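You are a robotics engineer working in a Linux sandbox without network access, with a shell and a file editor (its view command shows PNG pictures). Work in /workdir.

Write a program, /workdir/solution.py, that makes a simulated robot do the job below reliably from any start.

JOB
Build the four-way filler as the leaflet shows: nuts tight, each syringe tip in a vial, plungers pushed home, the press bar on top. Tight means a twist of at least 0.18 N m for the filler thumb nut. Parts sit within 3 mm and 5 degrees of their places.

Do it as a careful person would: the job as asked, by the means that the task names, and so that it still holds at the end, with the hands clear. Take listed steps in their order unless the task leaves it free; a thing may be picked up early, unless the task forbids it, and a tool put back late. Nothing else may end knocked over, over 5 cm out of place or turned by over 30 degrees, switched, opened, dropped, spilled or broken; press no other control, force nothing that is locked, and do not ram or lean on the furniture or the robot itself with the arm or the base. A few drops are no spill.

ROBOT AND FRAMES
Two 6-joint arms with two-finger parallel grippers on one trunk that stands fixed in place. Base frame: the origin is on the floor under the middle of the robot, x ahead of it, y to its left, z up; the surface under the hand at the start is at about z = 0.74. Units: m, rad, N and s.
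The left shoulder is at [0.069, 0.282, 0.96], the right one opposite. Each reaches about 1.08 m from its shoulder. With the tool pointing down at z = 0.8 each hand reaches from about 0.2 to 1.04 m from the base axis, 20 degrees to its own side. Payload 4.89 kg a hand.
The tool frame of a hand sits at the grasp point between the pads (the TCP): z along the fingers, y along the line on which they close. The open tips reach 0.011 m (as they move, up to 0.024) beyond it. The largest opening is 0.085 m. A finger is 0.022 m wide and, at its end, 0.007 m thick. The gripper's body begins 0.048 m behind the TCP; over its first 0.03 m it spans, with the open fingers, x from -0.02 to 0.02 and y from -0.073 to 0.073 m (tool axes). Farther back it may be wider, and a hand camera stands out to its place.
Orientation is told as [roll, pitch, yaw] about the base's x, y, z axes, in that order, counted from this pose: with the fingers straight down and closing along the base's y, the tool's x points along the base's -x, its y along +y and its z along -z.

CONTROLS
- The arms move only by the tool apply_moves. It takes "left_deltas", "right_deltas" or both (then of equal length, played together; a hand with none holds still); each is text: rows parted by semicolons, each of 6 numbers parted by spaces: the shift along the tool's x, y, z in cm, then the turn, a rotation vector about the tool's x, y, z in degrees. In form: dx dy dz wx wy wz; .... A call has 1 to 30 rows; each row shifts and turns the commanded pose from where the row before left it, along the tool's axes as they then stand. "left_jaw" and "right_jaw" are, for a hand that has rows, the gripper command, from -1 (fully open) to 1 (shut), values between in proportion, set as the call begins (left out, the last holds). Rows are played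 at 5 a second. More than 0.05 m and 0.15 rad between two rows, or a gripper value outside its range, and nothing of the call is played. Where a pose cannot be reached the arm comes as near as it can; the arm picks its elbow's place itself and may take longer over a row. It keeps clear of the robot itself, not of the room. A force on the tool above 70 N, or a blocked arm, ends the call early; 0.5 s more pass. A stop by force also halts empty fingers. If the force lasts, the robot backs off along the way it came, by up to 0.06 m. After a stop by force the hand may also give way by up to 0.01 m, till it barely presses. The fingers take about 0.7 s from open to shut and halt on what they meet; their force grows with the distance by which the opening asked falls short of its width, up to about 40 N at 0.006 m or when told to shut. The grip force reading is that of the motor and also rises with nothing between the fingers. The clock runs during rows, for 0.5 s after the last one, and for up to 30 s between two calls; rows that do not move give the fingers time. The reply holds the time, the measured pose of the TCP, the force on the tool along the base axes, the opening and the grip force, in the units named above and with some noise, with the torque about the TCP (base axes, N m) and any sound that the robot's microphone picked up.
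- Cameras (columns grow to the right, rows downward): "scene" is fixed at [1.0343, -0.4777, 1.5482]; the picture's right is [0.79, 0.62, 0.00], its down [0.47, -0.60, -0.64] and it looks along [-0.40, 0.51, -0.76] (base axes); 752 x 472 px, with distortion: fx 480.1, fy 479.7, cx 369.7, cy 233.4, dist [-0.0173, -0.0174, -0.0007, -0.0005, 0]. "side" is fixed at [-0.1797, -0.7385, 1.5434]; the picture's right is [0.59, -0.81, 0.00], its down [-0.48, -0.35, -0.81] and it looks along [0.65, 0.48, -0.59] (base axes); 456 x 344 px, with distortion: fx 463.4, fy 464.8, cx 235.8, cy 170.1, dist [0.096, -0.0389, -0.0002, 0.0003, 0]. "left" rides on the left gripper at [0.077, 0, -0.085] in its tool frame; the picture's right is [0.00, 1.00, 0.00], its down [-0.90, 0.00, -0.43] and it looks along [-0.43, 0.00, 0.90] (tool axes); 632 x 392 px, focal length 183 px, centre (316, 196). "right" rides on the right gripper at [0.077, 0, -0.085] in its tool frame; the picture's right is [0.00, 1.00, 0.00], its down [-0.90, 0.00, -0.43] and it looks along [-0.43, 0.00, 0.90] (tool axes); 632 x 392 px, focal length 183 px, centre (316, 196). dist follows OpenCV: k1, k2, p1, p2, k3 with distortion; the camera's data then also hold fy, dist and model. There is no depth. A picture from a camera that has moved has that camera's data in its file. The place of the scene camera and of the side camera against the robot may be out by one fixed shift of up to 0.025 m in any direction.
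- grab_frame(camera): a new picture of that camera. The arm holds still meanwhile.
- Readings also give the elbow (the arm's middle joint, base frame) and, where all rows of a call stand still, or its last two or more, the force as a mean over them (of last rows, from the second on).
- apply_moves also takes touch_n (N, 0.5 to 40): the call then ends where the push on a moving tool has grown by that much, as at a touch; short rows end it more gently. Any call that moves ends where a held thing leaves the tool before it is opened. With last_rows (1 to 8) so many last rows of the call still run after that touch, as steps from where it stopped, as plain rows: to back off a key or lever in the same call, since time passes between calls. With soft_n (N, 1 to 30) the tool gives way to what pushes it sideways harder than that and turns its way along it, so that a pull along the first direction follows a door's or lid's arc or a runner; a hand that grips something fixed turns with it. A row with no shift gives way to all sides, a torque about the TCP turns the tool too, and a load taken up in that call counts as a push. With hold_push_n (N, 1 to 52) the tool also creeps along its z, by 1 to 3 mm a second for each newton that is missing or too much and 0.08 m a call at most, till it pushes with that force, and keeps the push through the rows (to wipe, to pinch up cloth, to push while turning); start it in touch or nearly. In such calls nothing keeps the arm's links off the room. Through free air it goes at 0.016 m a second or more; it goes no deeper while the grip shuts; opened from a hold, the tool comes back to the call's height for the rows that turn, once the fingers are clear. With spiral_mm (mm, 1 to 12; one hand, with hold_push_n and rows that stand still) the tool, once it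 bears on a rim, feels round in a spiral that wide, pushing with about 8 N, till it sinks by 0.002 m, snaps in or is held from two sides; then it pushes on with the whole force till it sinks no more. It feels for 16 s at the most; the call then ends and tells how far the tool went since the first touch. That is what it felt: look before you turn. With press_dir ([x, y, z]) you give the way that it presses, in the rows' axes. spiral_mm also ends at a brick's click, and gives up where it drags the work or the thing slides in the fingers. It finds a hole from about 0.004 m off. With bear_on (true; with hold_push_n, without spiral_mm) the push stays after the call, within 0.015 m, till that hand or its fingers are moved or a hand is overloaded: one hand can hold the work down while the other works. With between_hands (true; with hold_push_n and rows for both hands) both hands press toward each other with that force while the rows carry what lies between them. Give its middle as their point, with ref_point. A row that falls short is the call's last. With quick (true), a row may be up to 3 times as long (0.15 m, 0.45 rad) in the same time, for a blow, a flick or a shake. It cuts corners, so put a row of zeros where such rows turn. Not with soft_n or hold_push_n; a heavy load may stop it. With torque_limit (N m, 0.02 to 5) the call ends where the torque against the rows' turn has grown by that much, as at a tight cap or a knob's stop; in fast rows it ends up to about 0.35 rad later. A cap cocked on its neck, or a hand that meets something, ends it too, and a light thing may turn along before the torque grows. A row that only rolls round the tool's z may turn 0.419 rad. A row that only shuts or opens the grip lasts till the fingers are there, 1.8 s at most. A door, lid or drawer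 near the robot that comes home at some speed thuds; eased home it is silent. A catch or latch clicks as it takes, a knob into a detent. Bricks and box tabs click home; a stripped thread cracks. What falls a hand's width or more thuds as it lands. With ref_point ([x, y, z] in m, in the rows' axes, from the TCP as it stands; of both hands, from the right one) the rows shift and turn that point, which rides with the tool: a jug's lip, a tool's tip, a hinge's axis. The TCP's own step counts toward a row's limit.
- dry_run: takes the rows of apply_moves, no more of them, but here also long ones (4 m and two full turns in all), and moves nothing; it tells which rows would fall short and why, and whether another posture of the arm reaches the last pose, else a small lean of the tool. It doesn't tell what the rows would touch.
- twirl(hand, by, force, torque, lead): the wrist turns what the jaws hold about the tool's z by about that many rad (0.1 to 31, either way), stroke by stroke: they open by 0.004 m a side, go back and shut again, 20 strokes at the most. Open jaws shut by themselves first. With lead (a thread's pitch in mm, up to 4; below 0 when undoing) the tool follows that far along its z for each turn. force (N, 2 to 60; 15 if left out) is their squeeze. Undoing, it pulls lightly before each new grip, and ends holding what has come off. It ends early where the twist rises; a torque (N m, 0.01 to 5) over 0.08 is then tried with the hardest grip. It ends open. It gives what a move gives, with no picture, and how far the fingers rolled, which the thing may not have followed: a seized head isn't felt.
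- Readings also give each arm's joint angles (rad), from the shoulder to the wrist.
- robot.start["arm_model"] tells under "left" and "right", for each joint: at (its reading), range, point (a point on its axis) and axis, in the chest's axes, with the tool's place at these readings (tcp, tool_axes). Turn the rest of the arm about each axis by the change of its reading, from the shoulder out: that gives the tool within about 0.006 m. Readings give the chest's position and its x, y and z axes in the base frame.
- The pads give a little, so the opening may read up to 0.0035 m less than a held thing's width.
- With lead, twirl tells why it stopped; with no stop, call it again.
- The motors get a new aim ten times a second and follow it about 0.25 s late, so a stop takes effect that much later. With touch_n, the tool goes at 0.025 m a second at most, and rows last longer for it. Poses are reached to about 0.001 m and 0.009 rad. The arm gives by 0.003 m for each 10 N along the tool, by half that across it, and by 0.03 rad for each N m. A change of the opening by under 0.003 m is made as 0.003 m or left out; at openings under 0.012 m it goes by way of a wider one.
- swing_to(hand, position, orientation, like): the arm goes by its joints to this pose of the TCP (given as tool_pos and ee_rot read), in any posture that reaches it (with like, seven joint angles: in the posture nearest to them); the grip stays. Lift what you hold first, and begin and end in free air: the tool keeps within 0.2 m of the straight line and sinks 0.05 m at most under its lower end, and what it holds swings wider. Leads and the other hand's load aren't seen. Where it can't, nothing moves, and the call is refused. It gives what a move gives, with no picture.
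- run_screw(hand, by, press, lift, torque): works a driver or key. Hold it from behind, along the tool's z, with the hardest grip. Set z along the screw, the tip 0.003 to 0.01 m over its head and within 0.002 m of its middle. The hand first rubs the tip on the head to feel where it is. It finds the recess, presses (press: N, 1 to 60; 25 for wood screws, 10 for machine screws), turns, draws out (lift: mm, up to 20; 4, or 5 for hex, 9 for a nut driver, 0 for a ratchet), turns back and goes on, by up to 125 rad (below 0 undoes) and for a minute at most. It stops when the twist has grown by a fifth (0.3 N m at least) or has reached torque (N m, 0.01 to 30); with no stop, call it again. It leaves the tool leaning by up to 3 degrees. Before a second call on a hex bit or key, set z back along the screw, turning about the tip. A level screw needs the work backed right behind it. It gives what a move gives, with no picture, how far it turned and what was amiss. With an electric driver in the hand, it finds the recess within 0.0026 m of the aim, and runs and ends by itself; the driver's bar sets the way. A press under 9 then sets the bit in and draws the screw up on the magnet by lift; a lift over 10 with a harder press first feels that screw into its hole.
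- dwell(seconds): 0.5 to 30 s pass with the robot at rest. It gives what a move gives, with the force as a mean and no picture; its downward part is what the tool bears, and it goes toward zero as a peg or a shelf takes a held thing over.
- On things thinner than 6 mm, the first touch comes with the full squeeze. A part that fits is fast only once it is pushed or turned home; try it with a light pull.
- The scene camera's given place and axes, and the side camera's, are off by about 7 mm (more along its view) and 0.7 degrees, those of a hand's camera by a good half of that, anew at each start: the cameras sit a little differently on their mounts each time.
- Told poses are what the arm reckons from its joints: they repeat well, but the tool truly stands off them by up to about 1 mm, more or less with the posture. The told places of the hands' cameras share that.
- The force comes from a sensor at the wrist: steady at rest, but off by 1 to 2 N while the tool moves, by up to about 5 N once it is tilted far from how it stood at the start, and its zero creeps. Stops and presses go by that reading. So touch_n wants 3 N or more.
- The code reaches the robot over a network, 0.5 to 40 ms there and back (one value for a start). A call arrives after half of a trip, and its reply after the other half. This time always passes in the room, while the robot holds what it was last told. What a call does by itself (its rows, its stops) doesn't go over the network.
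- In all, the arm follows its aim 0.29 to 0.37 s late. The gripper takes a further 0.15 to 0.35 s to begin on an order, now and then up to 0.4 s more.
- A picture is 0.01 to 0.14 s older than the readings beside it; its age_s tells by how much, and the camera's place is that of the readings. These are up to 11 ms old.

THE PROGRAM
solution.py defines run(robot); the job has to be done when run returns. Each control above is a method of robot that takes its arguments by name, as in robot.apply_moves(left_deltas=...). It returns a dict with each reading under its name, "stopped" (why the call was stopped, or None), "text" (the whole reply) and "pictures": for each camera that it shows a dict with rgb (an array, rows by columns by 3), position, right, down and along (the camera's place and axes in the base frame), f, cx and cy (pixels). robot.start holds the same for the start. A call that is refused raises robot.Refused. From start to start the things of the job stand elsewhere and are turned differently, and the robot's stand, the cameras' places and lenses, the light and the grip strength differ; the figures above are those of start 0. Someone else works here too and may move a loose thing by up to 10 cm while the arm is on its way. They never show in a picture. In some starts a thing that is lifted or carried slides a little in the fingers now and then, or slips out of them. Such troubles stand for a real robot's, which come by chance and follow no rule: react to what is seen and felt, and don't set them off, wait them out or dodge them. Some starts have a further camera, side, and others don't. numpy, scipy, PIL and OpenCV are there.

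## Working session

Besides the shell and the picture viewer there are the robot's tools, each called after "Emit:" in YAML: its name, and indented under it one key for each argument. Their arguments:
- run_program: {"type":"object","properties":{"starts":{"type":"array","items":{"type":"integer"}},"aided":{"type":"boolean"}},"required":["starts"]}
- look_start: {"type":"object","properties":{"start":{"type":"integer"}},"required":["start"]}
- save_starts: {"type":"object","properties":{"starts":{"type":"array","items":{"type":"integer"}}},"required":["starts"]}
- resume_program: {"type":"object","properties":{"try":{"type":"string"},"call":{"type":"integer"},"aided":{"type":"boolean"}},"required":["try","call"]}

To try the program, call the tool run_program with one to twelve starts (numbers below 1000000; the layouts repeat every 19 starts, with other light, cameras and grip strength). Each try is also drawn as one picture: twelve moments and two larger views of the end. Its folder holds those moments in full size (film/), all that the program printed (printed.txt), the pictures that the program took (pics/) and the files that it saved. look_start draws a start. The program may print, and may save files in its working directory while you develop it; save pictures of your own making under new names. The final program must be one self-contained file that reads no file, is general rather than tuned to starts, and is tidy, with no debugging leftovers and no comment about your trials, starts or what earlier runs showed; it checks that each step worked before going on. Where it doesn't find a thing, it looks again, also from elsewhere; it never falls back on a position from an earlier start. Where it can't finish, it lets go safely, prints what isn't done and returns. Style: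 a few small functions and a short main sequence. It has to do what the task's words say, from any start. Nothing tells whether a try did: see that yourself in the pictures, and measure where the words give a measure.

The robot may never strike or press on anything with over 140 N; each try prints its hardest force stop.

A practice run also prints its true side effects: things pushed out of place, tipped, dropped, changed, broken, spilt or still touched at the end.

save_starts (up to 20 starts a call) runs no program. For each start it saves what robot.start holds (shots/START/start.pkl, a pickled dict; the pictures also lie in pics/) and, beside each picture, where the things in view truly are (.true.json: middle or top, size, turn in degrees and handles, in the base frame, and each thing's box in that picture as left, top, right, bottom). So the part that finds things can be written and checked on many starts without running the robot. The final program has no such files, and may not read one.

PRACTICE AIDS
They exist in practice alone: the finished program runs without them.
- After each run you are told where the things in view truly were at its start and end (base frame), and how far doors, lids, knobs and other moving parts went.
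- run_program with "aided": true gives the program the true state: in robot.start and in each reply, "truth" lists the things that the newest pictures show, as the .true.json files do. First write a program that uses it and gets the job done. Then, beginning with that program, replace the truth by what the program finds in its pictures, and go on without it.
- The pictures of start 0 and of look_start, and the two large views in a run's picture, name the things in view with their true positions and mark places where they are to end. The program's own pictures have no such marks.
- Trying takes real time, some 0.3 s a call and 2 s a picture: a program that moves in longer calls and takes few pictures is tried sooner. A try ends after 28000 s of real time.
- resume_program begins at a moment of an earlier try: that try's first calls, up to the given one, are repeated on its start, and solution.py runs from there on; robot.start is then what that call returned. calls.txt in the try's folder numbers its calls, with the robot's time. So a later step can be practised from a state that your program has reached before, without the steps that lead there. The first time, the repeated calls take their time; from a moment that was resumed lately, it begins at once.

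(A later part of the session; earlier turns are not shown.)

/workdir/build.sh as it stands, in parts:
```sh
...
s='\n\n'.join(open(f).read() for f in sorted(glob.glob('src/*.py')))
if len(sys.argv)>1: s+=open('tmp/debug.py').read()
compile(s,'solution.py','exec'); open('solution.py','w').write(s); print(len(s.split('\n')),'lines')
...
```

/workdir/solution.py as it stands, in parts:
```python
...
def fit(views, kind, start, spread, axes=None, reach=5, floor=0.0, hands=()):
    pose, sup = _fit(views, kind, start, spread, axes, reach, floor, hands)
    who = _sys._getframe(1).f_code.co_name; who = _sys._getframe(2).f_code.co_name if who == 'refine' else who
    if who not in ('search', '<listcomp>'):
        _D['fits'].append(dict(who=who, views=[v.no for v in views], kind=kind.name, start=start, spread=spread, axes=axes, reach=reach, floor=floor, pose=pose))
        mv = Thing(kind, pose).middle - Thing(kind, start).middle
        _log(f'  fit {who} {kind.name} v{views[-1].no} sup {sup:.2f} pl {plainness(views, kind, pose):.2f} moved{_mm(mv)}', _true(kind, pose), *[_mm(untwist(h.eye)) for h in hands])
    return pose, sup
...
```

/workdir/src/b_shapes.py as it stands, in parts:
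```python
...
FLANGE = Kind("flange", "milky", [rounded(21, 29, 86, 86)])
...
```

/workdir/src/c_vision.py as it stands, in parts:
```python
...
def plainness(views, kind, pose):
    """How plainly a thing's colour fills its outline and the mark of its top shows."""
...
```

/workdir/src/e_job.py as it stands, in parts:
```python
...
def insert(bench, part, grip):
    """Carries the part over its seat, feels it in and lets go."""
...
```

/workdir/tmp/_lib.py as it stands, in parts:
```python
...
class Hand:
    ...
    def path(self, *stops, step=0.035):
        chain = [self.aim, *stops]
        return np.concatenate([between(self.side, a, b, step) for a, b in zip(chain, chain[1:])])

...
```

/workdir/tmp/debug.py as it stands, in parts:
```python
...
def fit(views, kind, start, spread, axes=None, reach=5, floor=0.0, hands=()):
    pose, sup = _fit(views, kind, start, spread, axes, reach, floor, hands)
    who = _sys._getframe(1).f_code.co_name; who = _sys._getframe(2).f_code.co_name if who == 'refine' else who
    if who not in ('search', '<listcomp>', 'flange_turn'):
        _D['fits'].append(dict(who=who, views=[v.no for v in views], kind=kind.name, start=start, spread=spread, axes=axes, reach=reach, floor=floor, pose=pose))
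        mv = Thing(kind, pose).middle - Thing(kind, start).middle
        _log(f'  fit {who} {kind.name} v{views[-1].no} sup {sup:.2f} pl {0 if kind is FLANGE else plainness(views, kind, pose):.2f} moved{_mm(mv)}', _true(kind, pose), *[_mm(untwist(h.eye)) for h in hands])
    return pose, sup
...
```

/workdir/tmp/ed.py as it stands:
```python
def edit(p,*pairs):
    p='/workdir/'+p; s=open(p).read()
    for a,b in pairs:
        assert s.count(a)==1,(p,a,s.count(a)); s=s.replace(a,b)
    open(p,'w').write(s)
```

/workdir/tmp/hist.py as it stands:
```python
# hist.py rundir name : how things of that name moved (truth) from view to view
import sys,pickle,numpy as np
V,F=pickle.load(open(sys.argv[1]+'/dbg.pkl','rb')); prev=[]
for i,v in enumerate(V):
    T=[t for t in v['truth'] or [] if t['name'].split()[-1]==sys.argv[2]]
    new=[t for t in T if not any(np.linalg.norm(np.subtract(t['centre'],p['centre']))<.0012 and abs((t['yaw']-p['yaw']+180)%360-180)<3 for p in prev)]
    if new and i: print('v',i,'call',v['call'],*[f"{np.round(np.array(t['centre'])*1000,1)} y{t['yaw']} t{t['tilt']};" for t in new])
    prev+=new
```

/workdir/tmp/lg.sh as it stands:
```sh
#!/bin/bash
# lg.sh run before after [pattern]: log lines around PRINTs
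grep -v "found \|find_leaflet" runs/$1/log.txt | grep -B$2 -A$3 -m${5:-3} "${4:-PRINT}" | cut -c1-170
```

Emit:
run_program:
  starts: [21,22,23,26,29,30,32,33,34,36]
  aided: true

```text
start 21: the program ran to its end; ended at 954 s after 262 calls; force stops 0; side effects: none; picture: runs/029_start21/film.png
truly, at the start (base frame, m): filler base middle [0.733, -0.059, 0.751], turned 84.0 degrees; filler upright middle [0.816, -0.354, 0.824], turned -109.0 degrees; filler upright middle [0.795, -0.414, 0.824], turned -109.0 degrees; syringe plate middle [0.658, -0.422, 0.76], turned -84.0 degrees; glass vial middle [0.634, -0.056, 0.773], turned 143.0 degrees; syringe barrel middle [0.83, 0.285, 0.789], turned -92.0 degrees; glass vial middle [0.726, 0.272, 0.773], turned -52.0 degrees; syringe barrel middle [0.829, 0.237, 0.789], turned -92.0 degrees; glass vial middle [0.731, 0.313, 0.773], turned 6.0 degrees; syringe barrel middle [0.827, 0.189, 0.789], turned -92.0 degrees; glass vial middle [0.51, -0.033, 0.773], turned -28.0 degrees; syringe barrel middle [0.826, 0.141, 0.789], turned -92.0 degrees; press bar middle [0.528, -0.422, 0.755], turned 98.0 degrees; filler thumb nut middle [0.485, -0.249, 0.748], turned 43.0 degrees; filler thumb nut middle [0.716, -0.241, 0.748], turned -103.0 degrees; filler plunger middle [0.64, 0.279, 0.791], turned -88.0 degrees
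truly, at the end (base frame, m): filler base middle [0.733, -0.059, 0.751], turned 84.0 degrees; filler upright middle [0.722, -0.163, 0.824], turned -97.0 degrees; filler upright middle [0.744, 0.045, 0.824], turned -97.0 degrees; syringe plate middle [0.733, -0.058, 0.885], turned 84.0 degrees; glass vial middle [0.727, -0.118, 0.779], turned 75.0 degrees; syringe barrel middle [0.83, 0.285, 0.789], turned -92.0 degrees; glass vial middle [0.735, -0.039, 0.779], turned -88.0 degrees; syringe barrel middle [0.829, 0.237, 0.789], turned -92.0 degrees; glass vial middle [0.739, 0.001, 0.779], turned -73.0 degrees; syringe barrel middle [0.827, 0.189, 0.789], turned -92.0 degrees; glass vial middle [0.731, -0.079, 0.779], turned -72.0 degrees; syringe barrel middle [0.727, -0.118, 0.848], turned 82.0 degrees; press bar middle [0.528, -0.422, 0.755], turned 98.0 degrees; filler thumb nut middle [0.744, 0.045, 0.897], turned 41.0 degrees; filler thumb nut middle [0.722, -0.163, 0.897], turned 153.0 degrees; filler plunger middle [0.64, 0.279, 0.791], turned -88.0 degrees
~~~~~~~~~~~^^^^^^^^
  File "solution.py", line 411, in likeness
    like = {"white": white, "wood": wood, "walnut": wood * ramp(light, 0.3, 0),
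           ~~~~~~~~~~~~~~~~~~~~~~~~~~~~~~~~~~~~~~~~~~~~~~~~~~~~~~~~~~~~~~~~~~~~
    ...<2 lines>...
            "brass": np.maximum(ramp(lime - warm, 0.25, 0.45) * ramp(warm, 0.05, 0.15), 0.6 * white),
            ~~~~~~~~~~~~~~~~~~~~~~~~~~~~~~~~~~~~~~~~~~~~~~~~~~~~~~~~~~~~~~~~~~~~~~~~~~~~~~~~~~~~~~~~~
            "table": ramp(np.hypot(warm, lime), 0.2, 0.1)}[colour]
            ~~~~~~~~~~~~~~~~~~~~~~~~~~~~~~~~~~~~~~~~~~~~~~^^^^^^^^
KeyError: 'milky'

start 22: the program ran to its end; ended at 1056 s after 283 calls; force stops 0; side effects: none; picture: runs/029_start22/film.png
truly, at the start (base frame, m): filler base middle [0.658, -0.118, 0.751], turned 85.0 degrees; filler upright middle [0.705, -0.39, 0.824], turned -93.0 degrees; filler upright middle [0.702, -0.454, 0.824], turned -93.0 degrees; syringe plate middle [0.594, -0.422, 0.76], turned -100.0 degrees; glass vial middle [0.516, 0.319, 0.773], turned 101.0 degrees; syringe barrel middle [0.706, 0.28, 0.789], turned -84.0 degrees; glass vial middle [0.559, 0.059, 0.773], turned -147.0 degrees; syringe barrel middle [0.711, 0.232, 0.789], turned -84.0 degrees; glass vial middle [0.757, 0.072, 0.773], turned 96.0 degrees; syringe barrel middle [0.716, 0.184, 0.789], turned -84.0 degrees; glass vial middle [0.476, -0.061, 0.773], turned -55.0 degrees; syringe barrel middle [0.722, 0.136, 0.789], turned -84.0 degrees; press bar middle [0.447, -0.433, 0.749], turned -117.0 degrees; filler thumb nut middle [0.538, 0.0, 0.748], turned 73.0 degrees; filler thumb nut middle [0.482, -0.283, 0.748], turned 167.0 degrees; filler plunger middle [0.634, 0.307, 0.791], turned -95.0 degrees
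truly, at the end (base frame, m): filler base middle [0.658, -0.118, 0.751], turned 85.0 degrees; filler upright middle [0.649, -0.223, 0.824], turned -96.0 degrees; filler upright middle [0.667, -0.014, 0.824], turned -96.0 degrees; syringe plate middle [0.657, -0.118, 0.885], turned -95.0 degrees; glass vial middle [0.663, -0.058, 0.779], turned -74.0 degrees; syringe barrel middle [0.706, 0.28, 0.789], turned -84.0 degrees; glass vial middle [0.656, -0.139, 0.779], turned -53.0 degrees; syringe barrel middle [0.711, 0.232, 0.789], turned -84.0 degrees; glass vial middle [0.659, -0.098, 0.779], turned -41.0 degrees; syringe barrel middle [0.716, 0.184, 0.789], turned -84.0 degrees; glass vial middle [0.652, -0.177, 0.779], turned 169.0 degrees; syringe barrel middle [0.652, -0.178, 0.848], turned -93.0 degrees; press bar middle [0.447, -0.433, 0.749], turned -117.0 degrees; filler thumb nut middle [0.667, -0.014, 0.897], turned -41.0 degrees; filler thumb nut middle [0.649, -0.223, 0.897], turned 156.0 degrees; filler plunger middle [0.634, 0.307, 0.791], turned -95.0 degrees
~~~~~~~~~~~^^^^^^^^
  File "solution.py", line 411, in likeness
    like = {"white": white, "wood": wood, "walnut": wood * ramp(light, 0.3, 0),
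           ~~~~~~~~~~~~~~~~~~~~~~~~~~~~~~~~~~~~~~~~~~~~~~~~~~~~~~~~~~~~~~~~~~~~
    ...<2 lines>...
            "brass": np.maximum(ramp(lime - warm, 0.25, 0.45) * ramp(warm, 0.05, 0.15), 0.6 * white),
            ~~~~~~~~~~~~~~~~~~~~~~~~~~~~~~~~~~~~~~~~~~~~~~~~~~~~~~~~~~~~~~~~~~~~~~~~~~~~~~~~~~~~~~~~~
            "table": ramp(np.hypot(warm, lime), 0.2, 0.1)}[colour]
            ~~~~~~~~~~~~~~~~~~~~~~~~~~~~~~~~~~~~~~~~~~~~~~^^^^^^^^
KeyError: 'milky'

start 23: the program ran to its end; ended at 980 s after 253 calls; force stops 0; side effects: none; picture: runs/029_start23/film.png
truly, at the start (base frame, m): filler base middle [0.712, -0.019, 0.751], turned 10.0 degrees; filler upright middle [0.856, -0.328, 0.824], turned -77.0 degrees; filler upright middle [0.87, -0.391, 0.824], turned -77.0 degrees; syringe plate middle [0.693, -0.413, 0.76], turned -85.0 degrees; glass vial middle [0.546, 0.153, 0.773], turned 29.0 degrees; syringe barrel middle [0.821, 0.286, 0.789], turned -94.0 degrees; glass vial middle [0.892, 0.112, 0.773], turned -126.0 degrees; syringe barrel middle [0.817, 0.238, 0.789], turned -94.0 degrees; glass vial middle [0.727, 0.319, 0.773], turned -103.0 degrees; syringe barrel middle [0.814, 0.19, 0.789], turned -94.0 degrees; glass vial middle [0.911, 0.002, 0.773], turned 174.0 degrees; syringe barrel middle [0.81, 0.142, 0.789], turned -94.0 degrees; press bar middle [0.558, -0.448, 0.758], turned -112.0 degrees; filler thumb nut middle [0.559, -0.16, 0.748], turned -34.0 degrees; filler thumb nut middle [0.9, -0.133, 0.748], turned 54.0 degrees; filler plunger middle [0.695, 0.246, 0.791], turned -80.0 degrees
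truly, at the end (base frame, m): filler base middle [0.713, -0.019, 0.751], turned 10.0 degrees; filler upright middle [0.609, -0.038, 0.824], turned -170.0 degrees; filler upright middle [0.816, 0.0, 0.824], turned -171.0 degrees; syringe plate middle [0.712, -0.019, 0.885], turned -169.0 degrees; glass vial middle [0.654, -0.03, 0.779], turned -9.0 degrees; syringe barrel middle [0.821, 0.286, 0.789], turned -94.0 degrees; glass vial middle [0.732, -0.016, 0.779], turned -82.0 degrees; syringe barrel middle [0.817, 0.238, 0.789], turned -94.0 degrees; glass vial middle [0.772, -0.009, 0.779], turned -18.0 degrees; syringe barrel middle [0.814, 0.19, 0.789], turned -94.0 degrees; glass vial middle [0.693, -0.022, 0.779], turned 95.0 degrees; syringe barrel middle [0.654, -0.03, 0.848], turned -169.0 degrees; press bar middle [0.558, -0.448, 0.758], turned -112.0 degrees; filler thumb nut middle [0.609, -0.038, 0.897], turned 7.0 degrees; filler thumb nut middle [0.816, 0.0, 0.897], turned 105.0 degrees; filler plunger middle [0.695, 0.246, 0.791], turned -80.0 degrees
~~~~~~~~~~~^^^^^^^^
  File "solution.py", line 411, in likeness
    like = {"white": white, "wood": wood, "walnut": wood * ramp(light, 0.3, 0),
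           ~~~~~~~~~~~~~~~~~~~~~~~~~~~~~~~~~~~~~~~~~~~~~~~~~~~~~~~~~~~~~~~~~~~~
    ...<2 lines>...
            "brass": np.maximum(ramp(lime - warm, 0.25, 0.45) * ramp(warm, 0.05, 0.15), 0.6 * white),
            ~~~~~~~~~~~~~~~~~~~~~~~~~~~~~~~~~~~~~~~~~~~~~~~~~~~~~~~~~~~~~~~~~~~~~~~~~~~~~~~~~~~~~~~~~
            "table": ramp(np.hypot(warm, lime), 0.2, 0.1)}[colour]
            ~~~~~~~~~~~~~~~~~~~~~~~~~~~~~~~~~~~~~~~~~~~~~~^^^^^^^^
KeyError: 'milky'

start 26: the program ran to its end; ended at 1014 s after 276 calls; force stops 0; side effects: none; picture: runs/029_start26/film.png
truly, at the start (base frame, m): filler base middle [0.764, -0.061, 0.751], turned -86.0 degrees; filler upright middle [0.805, -0.311, 0.824], turned -86.0 degrees; filler upright middle [0.809, -0.375, 0.824], turned -86.0 degrees; syringe plate middle [0.675, -0.361, 0.76], turned -70.0 degrees; glass vial middle [0.895, 0.357, 0.773], turned -166.0 degrees; syringe barrel middle [0.756, 0.337, 0.789], turned -76.0 degrees; glass vial middle [0.603, 0.016, 0.773], turned 72.0 degrees; syringe barrel middle [0.768, 0.29, 0.789], turned -76.0 degrees; glass vial middle [0.775, 0.138, 0.773], turned -50.0 degrees; syringe barrel middle [0.779, 0.244, 0.789], turned -76.0 degrees; glass vial middle [0.617, 0.083, 0.773], turned 14.0 degrees; syringe barrel middle [0.791, 0.197, 0.789], turned -76.0 degrees; press bar middle [0.588, -0.359, 0.765], turned -85.0 degrees; filler thumb nut middle [0.495, -0.178, 0.748], turned 120.0 degrees; filler thumb nut middle [0.849, -0.229, 0.748], turned 127.0 degrees; filler plunger middle [0.683, 0.347, 0.791], turned -91.0 degrees
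truly, at the end (base frame, m): filler base middle [0.764, -0.061, 0.751], turned -86.0 degrees; filler upright middle [0.772, -0.166, 0.824], turned -86.0 degrees; filler upright middle [0.755, 0.044, 0.824], turned -86.0 degrees; syringe plate middle [0.764, -0.062, 0.885], turned 95.0 degrees; glass vial middle [0.759, -0.001, 0.779], turned -44.0 degrees; syringe barrel middle [0.756, 0.337, 0.789], turned -76.0 degrees; glass vial middle [0.768, -0.121, 0.779], turned 87.0 degrees; syringe barrel middle [0.768, 0.29, 0.789], turned -76.0 degrees; glass vial middle [0.765, -0.08, 0.779], turned 148.0 degrees; syringe barrel middle [0.779, 0.243, 0.789], turned -76.0 degrees; glass vial middle [0.762, -0.041, 0.779], turned -102.0 degrees; syringe barrel middle [0.768, -0.121, 0.848], turned 94.0 degrees; press bar middle [0.588, -0.359, 0.765], turned -85.0 degrees; filler thumb nut middle [0.755, 0.044, 0.897], turned -28.0 degrees; filler thumb nut middle [0.772, -0.166, 0.897], turned 62.0 degrees; filler plunger middle [0.683, 0.347, 0.791], turned -91.0 degrees
~~~~~~~~~~~^^^^^^^^
  File "solution.py", line 411, in likeness
    like = {"white": white, "wood": wood, "walnut": wood * ramp(light, 0.3, 0),
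           ~~~~~~~~~~~~~~~~~~~~~~~~~~~~~~~~~~~~~~~~~~~~~~~~~~~~~~~~~~~~~~~~~~~~
    ...<2 lines>...
            "brass": np.maximum(ramp(lime - warm, 0.25, 0.45) * ramp(warm, 0.05, 0.15), 0.6 * white),
            ~~~~~~~~~~~~~~~~~~~~~~~~~~~~~~~~~~~~~~~~~~~~~~~~~~~~~~~~~~~~~~~~~~~~~~~~~~~~~~~~~~~~~~~~~
            "table": ramp(np.hypot(warm, lime), 0.2, 0.1)}[colour]
            ~~~~~~~~~~~~~~~~~~~~~~~~~~~~~~~~~~~~~~~~~~~~~~^^^^^^^^
KeyError: 'milky'

start 29: the program ran to its end; ended at 1185 s after 348 calls; force stops 0; side effects: none; picture: runs/029_start29/film.png
truly, at the start (base frame, m): filler base middle [0.833, -0.071, 0.751], turned -60.0 degrees; filler upright middle [0.915, -0.264, 0.824], turned -95.0 degrees; filler upright middle [0.91, -0.327, 0.824], turned -95.0 degrees; syringe plate middle [0.792, -0.393, 0.76], turned -92.0 degrees; glass vial middle [0.689, -0.056, 0.773], turned -131.0 degrees; syringe barrel middle [0.892, 0.296, 0.789], turned -92.0 degrees; glass vial middle [1.028, 0.162, 0.773], turned -19.0 degrees; syringe barrel middle [0.89, 0.248, 0.789], turned -92.0 degrees; glass vial middle [0.74, 0.378, 0.773], turned 54.0 degrees; syringe barrel middle [0.889, 0.2, 0.789], turned -92.0 degrees; glass vial middle [0.617, 0.049, 0.773], turned 133.0 degrees; syringe barrel middle [0.887, 0.152, 0.789], turned -92.0 degrees; press bar middle [0.71, -0.439, 0.765], turned 95.0 degrees; filler thumb nut middle [0.647, -0.223, 0.748], turned 13.0 degrees; filler thumb nut middle [0.583, -0.317, 0.748], turned 48.0 degrees; filler plunger middle [0.786, 0.3, 0.791], turned -82.0 degrees
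truly, at the end (base frame, m): filler base middle [0.833, -0.07, 0.751], turned -60.0 degrees; filler upright middle [0.886, -0.161, 0.824], turned -61.0 degrees; filler upright middle [0.78, 0.02, 0.824], turned -61.0 degrees; syringe plate middle [0.832, -0.07, 0.885], turned -59.0 degrees; glass vial middle [0.864, -0.122, 0.779], turned 139.0 degrees; syringe barrel middle [0.892, 0.296, 0.789], turned -92.0 degrees; glass vial middle [0.823, -0.053, 0.779], turned -38.0 degrees; syringe barrel middle [0.89, 0.248, 0.789], turned -92.0 degrees; glass vial middle [0.803, -0.018, 0.779], turned 56.0 degrees; syringe barrel middle [0.889, 0.2, 0.789], turned -92.0 degrees; glass vial middle [0.843, -0.087, 0.779], turned -39.0 degrees; syringe barrel middle [0.863, -0.121, 0.848], turned -57.0 degrees; press bar middle [0.71, -0.439, 0.765], turned 95.0 degrees; filler thumb nut middle [0.886, -0.161, 0.897], turned -147.0 degrees; filler thumb nut middle [0.78, 0.02, 0.897], turned -21.0 degrees; filler plunger middle [0.786, 0.3, 0.791], turned -82.0 degrees
Setback: the upright slipped out of the fingers
~~~~~~~~~~~^^^^^^^^
  File "solution.py", line 411, in likeness
    like = {"white": white, "wood": wood, "walnut": wood * ramp(light, 0.3, 0),
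           ~~~~~~~~~~~~~~~~~~~~~~~~~~~~~~~~~~~~~~~~~~~~~~~~~~~~~~~~~~~~~~~~~~~~
    ...<2 lines>...
            "brass": np.maximum(ramp(lime - warm, 0.25, 0.45) * ramp(warm, 0.05, 0.15), 0.6 * white),
            ~~~~~~~~~~~~~~~~~~~~~~~~~~~~~~~~~~~~~~~~~~~~~~~~~~~~~~~~~~~~~~~~~~~~~~~~~~~~~~~~~~~~~~~~~
            "table": ramp(np.hypot(warm, lime), 0.2, 0.1)}[colour]
            ~~~~~~~~~~~~~~~~~~~~~~~~~~~~~~~~~~~~~~~~~~~~~~^^^^^^^^
KeyError: 'milky'

start 30: the program ran to its end; ended at 1134 s after 367 calls; force stops 0; side effects: none; picture: runs/029_start30/film.png
truly, at the start (base frame, m): filler base middle [0.749, -0.027, 0.751], turned -97.0 degrees; filler upright middle [0.873, -0.249, 0.824], turned -92.0 degrees; filler upright middle [0.87, -0.312, 0.824], turned -92.0 degrees; syringe plate middle [0.688, -0.356, 0.76], turned -107.0 degrees; glass vial middle [0.605, 0.106, 0.773], turned 130.0 degrees; syringe barrel middle [0.823, 0.327, 0.789], turned -99.0 degrees; glass vial middle [1.027, 0.242, 0.773], turned -91.0 degrees; syringe barrel middle [0.816, 0.279, 0.789], turned -99.0 degrees; glass vial middle [0.751, 0.462, 0.773], turned -107.0 degrees; syringe barrel middle [0.809, 0.232, 0.789], turned -99.0 degrees; glass vial middle [0.871, 0.031, 0.773], turned 27.0 degrees; syringe barrel middle [0.802, 0.184, 0.789], turned -99.0 degrees; press bar middle [0.578, -0.337, 0.761], turned -56.0 degrees; filler thumb nut middle [0.649, -0.172, 0.748], turned -60.0 degrees; filler thumb nut middle [0.888, -0.132, 0.748], turned -35.0 degrees; filler plunger middle [0.705, 0.323, 0.791], turned -87.0 degrees
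truly, at the end (base frame, m): filler base middle [0.749, -0.027, 0.751], turned -97.0 degrees; filler upright middle [0.736, -0.131, 0.825], turned -98.0 degrees; filler upright middle [0.762, 0.077, 0.825], turned -98.0 degrees; syringe plate middle [0.748, -0.028, 0.885], turned -97.0 degrees; glass vial middle [0.747, -0.047, 0.779], turned -166.0 degrees; syringe barrel middle [0.823, 0.327, 0.789], turned -99.0 degrees; glass vial middle [0.752, -0.007, 0.779], turned -129.0 degrees; syringe barrel middle [0.816, 0.279, 0.789], turned -99.0 degrees; glass vial middle [0.756, 0.032, 0.779], turned 64.0 degrees; syringe barrel middle [0.809, 0.232, 0.789], turned -99.0 degrees; glass vial middle [0.741, -0.087, 0.779], turned 126.0 degrees; syringe barrel middle [0.742, -0.088, 0.848], turned 83.0 degrees; press bar middle [0.578, -0.337, 0.761], turned -56.0 degrees; filler thumb nut middle [0.736, -0.131, 0.897], turned -58.0 degrees; filler thumb nut middle [0.761, 0.077, 0.897], turned -165.0 degrees; filler plunger middle [0.705, 0.323, 0.791], turned -87.0 degrees
~~~~~~~~~~~^^^^^^^^
  File "solution.py", line 411, in likeness
    like = {"white": white, "wood": wood, "walnut": wood * ramp(light, 0.3, 0),
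           ~~~~~~~~~~~~~~~~~~~~~~~~~~~~~~~~~~~~~~~~~~~~~~~~~~~~~~~~~~~~~~~~~~~~
    ...<2 lines>...
            "brass": np.maximum(ramp(lime - warm, 0.25, 0.45) * ramp(warm, 0.05, 0.15), 0.6 * white),
            ~~~~~~~~~~~~~~~~~~~~~~~~~~~~~~~~~~~~~~~~~~~~~~~~~~~~~~~~~~~~~~~~~~~~~~~~~~~~~~~~~~~~~~~~~
            "table": ramp(np.hypot(warm, lime), 0.2, 0.1)}[colour]
            ~~~~~~~~~~~~~~~~~~~~~~~~~~~~~~~~~~~~~~~~~~~~~~^^^^^^^^
KeyError: 'milky'

start 32: the program ran to its end; ended at 2103 s after 770 calls; force stops 0; side effects: none; picture: runs/029_start32/film.png
truly, at the start (base frame, m): filler base middle [0.778, -0.247, 0.751], turned -180.0 degrees; filler upright middle [0.866, -0.426, 0.824], turned -99.0 degrees; filler upright middle [0.856, -0.49, 0.824], turned -99.0 degrees; syringe plate middle [0.722, -0.487, 0.76], turned -95.0 degrees; glass vial middle [0.935, 0.118, 0.773], turned 44.0 degrees; syringe barrel middle [0.797, 0.223, 0.789], turned -92.0 degrees; glass vial middle [0.62, 0.327, 0.773], turned -4.0 degrees; syringe barrel middle [0.795, 0.175, 0.789], turned -92.0 degrees; glass vial middle [0.771, -0.07, 0.773], turned -86.0 degrees; syringe barrel middle [0.793, 0.127, 0.789], turned -92.0 degrees; glass vial middle [0.665, 0.004, 0.773], turned 55.0 degrees; syringe barrel middle [0.792, 0.079, 0.789], turned -92.0 degrees; press bar middle [0.602, -0.437, 0.749], turned 63.0 degrees; filler thumb nut middle [0.852, -0.006, 0.748], turned -61.0 degrees; filler thumb nut middle [0.555, -0.134, 0.748], turned 46.0 degrees; filler plunger middle [0.694, 0.213, 0.791], turned -87.0 degrees
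truly, at the end (base frame, m): 
Setback: the nut slipped out of the fingers
Setback: no nut is within reach
Setback: no nut is within reach
Setback: no nut is within reach
Setback: no nut is within reach
Setback: no nut is within reach
Setback: no nut is within reach
Setback: no nut is within reach
Setback: no nut is within reach
Setback: no nut is within reach
Not mounted: nut, barrel, barrel, barrel, barrel, plunger, plunger, plunger, plunger, bar

start 33: the program ran to its end; ended at 955 s after 267 calls; force stops 0; side effects: none; picture: runs/029_start33/film.png
truly, at the start (base frame, m): filler base middle [0.701, -0.189, 0.751], turned -93.0 degrees; filler upright middle [0.772, -0.414, 0.824], turned -74.0 degrees; filler upright middle [0.789, -0.476, 0.824], turned -74.0 degrees; syringe plate middle [0.654, -0.517, 0.76], turned -102.0 degrees; glass vial middle [0.674, 0.297, 0.773], turned 3.0 degrees; syringe barrel middle [0.799, 0.257, 0.789], turned -91.0 degrees; glass vial middle [0.787, -0.031, 0.773], turned -61.0 degrees; syringe barrel middle [0.798, 0.209, 0.789], turned -91.0 degrees; glass vial middle [0.499, 0.0, 0.773], turned 25.0 degrees; syringe barrel middle [0.797, 0.161, 0.789], turned -91.0 degrees; glass vial middle [0.505, -0.061, 0.773], turned 42.0 degrees; syringe barrel middle [0.796, 0.113, 0.789], turned -91.0 degrees; press bar middle [0.527, -0.524, 0.749], turned 82.0 degrees; filler thumb nut middle [0.559, -0.007, 0.748], turned -127.0 degrees; filler thumb nut middle [0.818, -0.225, 0.748], turned -24.0 degrees; filler plunger middle [0.664, 0.172, 0.791], turned -97.0 degrees
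truly, at the end (base frame, m): filler base middle [0.701, -0.189, 0.751], turned -93.0 degrees; filler upright middle [0.696, -0.294, 0.824], turned -93.0 degrees; filler upright middle [0.705, -0.084, 0.824], turned -93.0 degrees; syringe plate middle [0.7, -0.188, 0.885], turned -92.0 degrees; glass vial middle [0.704, -0.129, 0.779], turned -175.0 degrees; syringe barrel middle [0.799, 0.257, 0.789], turned -91.0 degrees; glass vial middle [0.698, -0.249, 0.779], turned -65.0 degrees; syringe barrel middle [0.798, 0.209, 0.789], turned -91.0 degrees; glass vial middle [0.702, -0.169, 0.779], turned 142.0 degrees; syringe barrel middle [0.797, 0.161, 0.789], turned -91.0 degrees; glass vial middle [0.7, -0.209, 0.779], turned 100.0 degrees; syringe barrel middle [0.698, -0.247, 0.848], turned 89.0 degrees; press bar middle [0.527, -0.524, 0.749], turned 82.0 degrees; filler thumb nut middle [0.705, -0.084, 0.897], turned 71.0 degrees; filler thumb nut middle [0.696, -0.294, 0.897], turned -4.0 degrees; filler plunger middle [0.664, 0.172, 0.791], turned -97.0 degrees
~~~~~~~~~~~^^^^^^^^
  File "solution.py", line 411, in likeness
    like = {"white": white, "wood": wood, "walnut": wood * ramp(light, 0.3, 0),
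           ~~~~~~~~~~~~~~~~~~~~~~~~~~~~~~~~~~~~~~~~~~~~~~~~~~~~~~~~~~~~~~~~~~~~
    ...<2 lines>...
            "brass": np.maximum(ramp(lime - warm, 0.25, 0.45) * ramp(warm, 0.05, 0.15), 0.6 * white),
            ~~~~~~~~~~~~~~~~~~~~~~~~~~~~~~~~~~~~~~~~~~~~~~~~~~~~~~~~~~~~~~~~~~~~~~~~~~~~~~~~~~~~~~~~~
            "table": ramp(np.hypot(warm, lime), 0.2, 0.1)}[colour]
            ~~~~~~~~~~~~~~~~~~~~~~~~~~~~~~~~~~~~~~~~~~~~~~^^^^^^^^
KeyError: 'milky'

start 34: the program ran to its end; ended at 1079 s after 285 calls; force stops 0; side effects: none; picture: runs/029_start34/film.png
truly, at the start (base frame, m): filler base middle [0.744, -0.082, 0.751], turned 85.0 degrees; filler upright middle [0.848, -0.329, 0.824], turned -103.0 degrees; filler upright middle [0.834, -0.392, 0.824], turned -103.0 degrees; syringe plate middle [0.736, -0.384, 0.76], turned -92.0 degrees; glass vial middle [0.913, 0.332, 0.773], turned 11.0 degrees; syringe barrel middle [0.811, 0.307, 0.789], turned -92.0 degrees; glass vial middle [0.528, 0.201, 0.773], turned 123.0 degrees; syringe barrel middle [0.809, 0.259, 0.789], turned -92.0 degrees; glass vial middle [0.597, 0.059, 0.773], turned 149.0 degrees; syringe barrel middle [0.808, 0.211, 0.789], turned -92.0 degrees; glass vial middle [0.727, 0.092, 0.773], turned 155.0 degrees; syringe barrel middle [0.806, 0.163, 0.789], turned -92.0 degrees; press bar middle [0.596, -0.216, 0.749], turned 130.0 degrees; filler thumb nut middle [0.82, 0.095, 0.748], turned -156.0 degrees; filler thumb nut middle [0.847, -0.103, 0.748], turned 101.0 degrees; filler plunger middle [0.709, 0.315, 0.791], turned -77.0 degrees
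truly, at the end (base frame, m): filler base middle [0.744, -0.082, 0.751], turned 85.0 degrees; filler upright middle [0.734, -0.186, 0.824], turned -96.0 degrees; filler upright middle [0.753, 0.023, 0.824], turned -96.0 degrees; syringe plate middle [0.743, -0.081, 0.885], turned -95.0 degrees; glass vial middle [0.749, -0.022, 0.779], turned 174.0 degrees; syringe barrel middle [0.811, 0.307, 0.789], turned -92.0 degrees; glass vial middle [0.746, -0.062, 0.779], turned -39.0 degrees; syringe barrel middle [0.809, 0.259, 0.789], turned -92.0 degrees; glass vial middle [0.742, -0.101, 0.779], turned 51.0 degrees; syringe barrel middle [0.808, 0.211, 0.789], turned -92.0 degrees; glass vial middle [0.738, -0.141, 0.779], turned -57.0 degrees; syringe barrel middle [0.738, -0.141, 0.848], turned -98.0 degrees; press bar middle [0.596, -0.216, 0.749], turned 130.0 degrees; filler thumb nut middle [0.753, 0.023, 0.897], turned 117.0 degrees; filler thumb nut middle [0.734, -0.186, 0.897], turned 56.0 degrees; filler plunger middle [0.709, 0.315, 0.791], turned -77.0 degrees
~~~~~~~~~~~^^^^^^^^
  File "solution.py", line 411, in likeness
    like = {"white": white, "wood": wood, "walnut": wood * ramp(light, 0.3, 0),
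           ~~~~~~~~~~~~~~~~~~~~~~~~~~~~~~~~~~~~~~~~~~~~~~~~~~~~~~~~~~~~~~~~~~~~
    ...<2 lines>...
            "brass": np.maximum(ramp(lime - warm, 0.25, 0.45) * ramp(warm, 0.05, 0.15), 0.6 * white),
            ~~~~~~~~~~~~~~~~~~~~~~~~~~~~~~~~~~~~~~~~~~~~~~~~~~~~~~~~~~~~~~~~~~~~~~~~~~~~~~~~~~~~~~~~~
            "table": ramp(np.hypot(warm, lime), 0.2, 0.1)}[colour]
            ~~~~~~~~~~~~~~~~~~~~~~~~~~~~~~~~~~~~~~~~~~~~~~^^^^^^^^
KeyError: 'milky'

start 36: the program ran to its end; ended at 1409 s after 426 calls; force stops 0; side effects: none; picture: runs/029_start36/film.png
truly, at the start (base frame, m): filler base middle [0.723, -0.015, 0.751], turned 179.0 degrees; filler upright middle [0.765, -0.256, 0.824], turned -76.0 degrees; filler upright middle [0.781, -0.318, 0.824], turned -76.0 degrees; syringe plate middle [0.638, -0.379, 0.76], turned -96.0 degrees; glass vial middle [0.501, 0.146, 0.773], turned 24.0 degrees; syringe barrel middle [0.802, 0.32, 0.789], turned -106.0 degrees; glass vial middle [0.529, 0.395, 0.773], turned 150.0 degrees; syringe barrel middle [0.789, 0.274, 0.789], turned -106.0 degrees; glass vial middle [0.6, 0.103, 0.773], turned -162.0 degrees; syringe barrel middle [0.776, 0.228, 0.789], turned -106.0 degrees; glass vial middle [0.512, 0.346, 0.773], turned 1.0 degrees; syringe barrel middle [0.763, 0.182, 0.789], turned -106.0 degrees; press bar middle [0.491, -0.439, 0.756], turned 48.0 degrees; filler thumb nut middle [0.521, 0.015, 0.748], turned 87.0 degrees; filler thumb nut middle [0.757, -0.144, 0.748], turned -174.0 degrees; filler plunger middle [0.669, 0.241, 0.791], turned -95.0 degrees
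truly, at the end (base frame, m): filler base middle [0.674, 0.015, 0.751], turned 178.0 degrees; filler upright middle [0.569, 0.018, 0.825], turned -3.0 degrees; filler upright middle [0.78, 0.012, 0.824], turned -3.0 degrees; syringe plate middle [0.674, 0.015, 0.885], turned 179.0 degrees; glass vial middle [0.654, 0.015, 0.779], turned 42.0 degrees; syringe barrel middle [0.802, 0.32, 0.789], turned -106.0 degrees; glass vial middle [0.734, 0.013, 0.779], turned 138.0 degrees; syringe barrel middle [0.789, 0.274, 0.789], turned -106.0 degrees; glass vial middle [0.614, 0.017, 0.779], turned -140.0 degrees; syringe barrel middle [0.776, 0.228, 0.789], turned -106.0 degrees; glass vial middle [0.694, 0.014, 0.779], turned 75.0 degrees; syringe barrel middle [0.614, 0.017, 0.848], turned -161.0 degrees; press bar middle [0.491, -0.439, 0.756], turned 48.0 degrees; filler thumb nut middle [0.78, 0.012, 0.897], turned -58.0 degrees; filler thumb nut middle [0.569, 0.018, 0.897], turned 159.0 degrees; filler plunger middle [0.669, 0.241, 0.791], turned -95.0 degrees
Setback: the base is not where it was
Setback: the fingers met something over the nut
~~~~~~~~~~~^^^^^^^^
  File "solution.py", line 411, in likeness
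    like = {"white": white, "wood": wood, "walnut": wood * ramp(light, 0.3, 0),
           ~~~~~~~~~~~~~~~~~~~~~~~~~~~~~~~~~~~~~~~~~~~~~~~~~~~~~~~~~~~~~~~~~~~~
    ...<2 lines>...
            "brass": np.maximum(ramp(lime - warm, 0.25, 0.45) * ramp(warm, 0.05, 0.15), 0.6 * white),
            ~~~~~~~~~~~~~~~~~~~~~~~~~~~~~~~~~~~~~~~~~~~~~~~~~~~~~~~~~~~~~~~~~~~~~~~~~~~~~~~~~~~~~~~~~
            "table": ramp(np.hypot(warm, lime), 0.2, 0.1)}[colour]
            ~~~~~~~~~~~~~~~~~~~~~~~~~~~~~~~~~~~~~~~~~~~~~~^^^^^^^^
KeyError: 'milky'
```

```bash
cd /workdir && python3 - <<'E'
import sys; sys.path.insert(0,'tmp')
from ed import edit
edit('tmp/debug.py',("pl {plainness(views, kind, pose):.2f}","pl {0 if kind is FLANGE else plainness(views, kind, pose):.2f}"),
("    if who not in ('search', '<listcomp>'):","    if who not in ('search', '<listcomp>', 'flange_turn'):"))
E
tmp/lg.sh 029_start32 8 10 PRINT 2 | cut -c1-170; grep "found nut" runs/029_start32/log.txt | head -8| cut -c1-170; python3 tmp/hist.py runs/029_start32 nut
```

```text
 256   795   * twirl the twist at the wrist rose to the torque asked for fingers rolled: 4.416
 257   796 mount ======== nut 105
 264   817   fit examine nut v77 sup 0.92 pl 0.64 moved[-1.2  1.3 -0.2] err[-0.5  0.3  0.2] tilt 1.0/0
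 264   817   fit examine nut v77 sup 0.92 pl 0.64 moved[ 0.2 -0.1 -0. ] err[-0.5  0.3  0.1] tilt 0.0/0
 264   817 plan right w26 tilt 0/0 seated True short 0 from[851.5  -5.7 740.1] lean 0 to[ 884.1 -247.   895. ]
 266   826   fit pick nut v78 sup 0.82 pl 0.60 moved[-0.7  0.8 -0. ] err[-1.1  1.1  0.1] tilt 0.0/0
 269   831 pick gap 25.5 off[-0.4  0.  -0.5]
 270   835   * apply_moves stopped in row 18 (right hand): the held thing left the tool; the commanded pose is now the measured one [ 869.2 -142.5  859. ]
 270   835 PRINT Setback: the nut slipped out of the fingers
 318   928   fit find nut v98 sup 0.07 pl 0.00 moved[ 4.4  6.8 -0.9] 
 318   928   fit find nut v98 sup 0.09 pl 0.03 moved[ 1.6  2.1 -1. ] 
 318   928 mount ======== nut 105
 324   966   fit examine nut v101 sup 0.86 pl 0.44 moved[-0.3  0.4 -0.3] 
 324   966   fit examine nut v101 sup 0.88 pl 0.44 moved[0.1 0.2 0.1] 
 324   966 plan None
 324   966 PRINT Setback: no nut is within reach
 373  1066   fit find nut v122 sup 0.83 pl 0.45 moved[ 0.1 -0.1  2.1] 
 373  1066   fit find nut v122 sup 0.81 pl 0.46 moved[-0.1  0.2  0.1] 
 373  1066 mount ======== nut 105
 379  1105   fit examine nut v125 sup 0.82 pl 0.50 moved[ 0.4  0.3 -0.6] 
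 379  1105   fit examine nut v125 sup 0.83 pl 0.50 moved[-0.4  0.   0. ] 
 379  1105 plan None
 379  1105 PRINT Setback: no nut is within reach
 428  1206   fit find nut v146 sup 0.81 pl 0.45 moved[-0.3 -0.4  1.8] 
 428  1206   fit find nut v146 sup 0.80 pl 0.46 moved[0.2 0.4 0.1] 
 428  1206 mount ======== nut 105
  39    71   found nut 1.47[853.9,-4.8,751.4]L0 1.39[,556.7,-133.2,751.6]L0 
  65   158   found nut 1.40[852.7,-7.,751.9]L0 1.35[,555.4,-135.,,752.,]L0 
 240   600   found nut 1.45[,554.7,-133.7,751.4]L0 err[-0.3  0.3 -0.1] tilt 0.0/0
 264   817   found nut 1.56[851.5,-5.7,751.6]L0 err[-0.5  0.3  0.1] tilt 0.0/0
 318   928   found nut 1.38[,892.7,-125.7,746.7]L180 
 324   966   found nut 1.32[,892.5,-125.2,746.4]L180 
 373  1066   found nut 1.26[,892.5,-125.4,746.7]L180 
 379  1105   found nut 1.36[,893.,-125.1,746.,]L180 
v 74 call 247 [ 673. -247.  928.] y-5.0 t0;
v 75 call 259 [ 673. -248.  897.] y-27.0 t0;
```

```bash
cd /workdir && tmp/lg.sh 029_start29 4 6 PRINT 2 | cut -c1-170; echo; tmp/lg.sh 029_start36 6 5 PRINT 2 | cut -c1-170; python3 tmp/hist.py runs/029_start36 base;  python3 tmp/hist.py runs/029_start36 nut; sed -n '/======== barrel/,$p' runs/029_start36/log.txt | head -12 | cut -c1-170
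```

```text
 142   370 plan right w12 tilt 0/0 seated True short 0 from[ 915.4 -264.7  746. ] lean 0 to[ 885.8 -162.   746. ]
 145   384   fit pick upright v43 sup 0.99 pl 0.83 moved[-0.8  0.8 -0. ] err[-0.3  0.1  0.5] tilt 0.0/0 yaw 0.1
 148   390 pick gap 12.0 off[-0.   0.   0.5]
 149   392   * apply_moves stopped in row 4 (right hand): the held thing left the tool; the commanded pose is now the measured one [ 914.3 -263.2  938.3]
 149   392 PRINT Setback: the upright slipped out of the fingers
 197   484   fit find upright v60 sup 0.61 pl 0.67 moved[ 1.1 -1.1  0. ] err[-0.6 -0.3 -5.5] tilt 0.0/0 yaw 0.4
 197   484 mount ======== upright -105
 197   484 plan right w12 tilt 0/0 seated True short 0 from[ 915.4 -264.5  746. ] lean 0 to[ 885.8 -162.   746. ]
 199   511   fit pick upright v65 sup 1.00 pl 0.87 moved[-0.4  0.3 -0. ] err[-0.9 -0.1  0.5] tilt 0.0/0 yaw 0.8
 202   517 pick gap 12.0 off[0.2 0.  0.5]
 204   520   fit see_load upright v66 sup 0.78 pl 0.66 moved[-0.1 -0.3  0. ] err[-0.3 -0.9  4.6] tilt 0.5/0 yaw -0.1

  39    71   fit identify base v17 sup 0.83 pl 0.40 moved[ 5.2 -1.5 -0. ] err[ 0.7  2.4 -0. ] tilt 0.0/0 yaw -0.3 [ -0.2   0.6  -4.3 -14.5  -1.2 -10.9] [ 2.1  3.4  3.7  3
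  51   117   fit calibrate base v22 sup 0.69 pl 0.16 moved[ 0.3 -1.5 -0. ] err[ 50.1 -29.1  -0. ] tilt 0.0/0 yaw 0.6 [ -3.2   0.7  -3.6 -15.5   1.9  -9.2]
  51   117 PRINT Setback: the base is not where it was
  92   191   fit identify base v40 sup 0.81 pl 0.39 moved[-0.4  0.1 -0. ] err[0.7 1.4 0. ] tilt 0.0/0 yaw 0.2 [ -0.8   0.6  -4.4 -14.5  -1.5 -10.6] [ 1.4  3.   3.5  2.6 -
 104   236   fit calibrate base v45 sup 0.92 pl 0.22 moved[ 0.3 -1.  -0. ] err[ 1.   0.4 -0. ] tilt 0.0/0 yaw 0.1 [ -2.9   0.3  -3.6 -17.1   0.2  -7.2]
 117   277   fit calibrate base v50 sup 0.91 pl 0.22 moved[-0.  -0.3  0. ] err[0.9 0.1 0. ] tilt 0.0/0 yaw 0.3 [ 0.6  3.2  3.8  1.  -4.  -1.3]
 117   277 mount ======== vial -60
 117   277 plan left w18 tilt 0/0 seated True short 0 from[600.9 103.4 740. ] lean 0 to[615.   16.9 746. ]
--
 275   670 in_seat True
 275   670 mount ======== nut -105
 282   691   fit examine nut v89 sup 0.68 pl 0.58 moved[-0.4  0.3  1.3] err[0.9 0.5 0.3] tilt 2.2/0
 282   691   fit examine nut v89 sup 0.68 pl 0.58 moved[-0.4 -0.3  0.1] err[0.7 0.3 0.5] tilt 0.0/0
 282   691 plan left w26 tilt 0/0 seated True short 0 from[521.7  15.4 740.4] lean 0 to[570.6  18.5 895. ]
 287   713   fit pick nut v90 sup 0.97 pl 0.37 moved[ 1.   0.2 -0. ] err[1.7 0.6 0.4] tilt 0.0/0
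 289   718 PRINT Setback: the fingers met something over the nut
 337   809   fit find nut v109 sup 0.86 pl 0.50 moved[-0.7  0.   0.3] err[1.2 0.6 0.3] tilt 4.1/0
 337   809   fit find nut v109 sup 0.84 pl 0.50 moved[-0.9  0.2 -0.2] err[0.8 0.7 0.1] tilt 0.0/0
 337   809 mount ======== nut -105
 344   858   fit examine nut v114 sup 0.68 pl 0.55 moved[ 0.2  0.1 -0.6] err[ 1.2  0.9 -0.3] tilt 4.5/0
 344   858   fit examine nut v114 sup 0.70 pl 0.55 moved[-0.9 -0.7  0.3] err[0.8 0.6 0. ] tilt 0.0/0
v 22 call 51 [674.  15. 751.] y178.0 t0;
v 119 call 361 [570.  18. 928.] y-179.0 t1;
v 120 call 373 [569.  18. 897.] y159.0 t0;
v 124 call 387 [520. 111. 815.] y-57.0 t0;
v 125 call 392 [519. 112. 748.] y-57.0 t0;
v 129 call 403 [779.  11. 928.] y-50.0 t0;
v 130 call 415 [780.  12. 897.] y-58.0 t0;
 413  1382 mount ======== barrel -60
 413  1382 plan left w29 tilt 0/0 seated True short 8 from[763.7 183.  746. ] lean 0 to[615.8  17.5 805. ]
 415  1386   fit pick barrel v130 sup 0.90 pl 0.65 moved[ 0.1 -0.1  0. ] err[0.8 0.9 0. ] tilt 0.0/0 yaw 1.6
 418  1391 pick gap 29.1 off[0.5 0.  0.3]
 420  1396   fit see_load barrel v131 sup 0.10 pl 0.04 moved[ 0.5 -0.   0.3] err[1.  0.4 0.3] tilt 0.1/1 yaw 1.4
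 420  1396   fit track_base plate v131 sup 0.96 pl 0.77 moved[-0.3  0.7  0. ] err[ 1.4  0.3 -0. ] tilt 0.0/0 yaw -0.4
 422  1401   peck 1 0.1 ..
 422  1401   in at [0. 0. 0.]
 423  1407 release -0.6 F[-0.5, -0.7, 0.6] M[0.12, -0.05, 0.03]
 426  1409 Traceback (most recent call last):
  File "solution.py", line 1415, in run
    try: _run(_Robot(robot))
```

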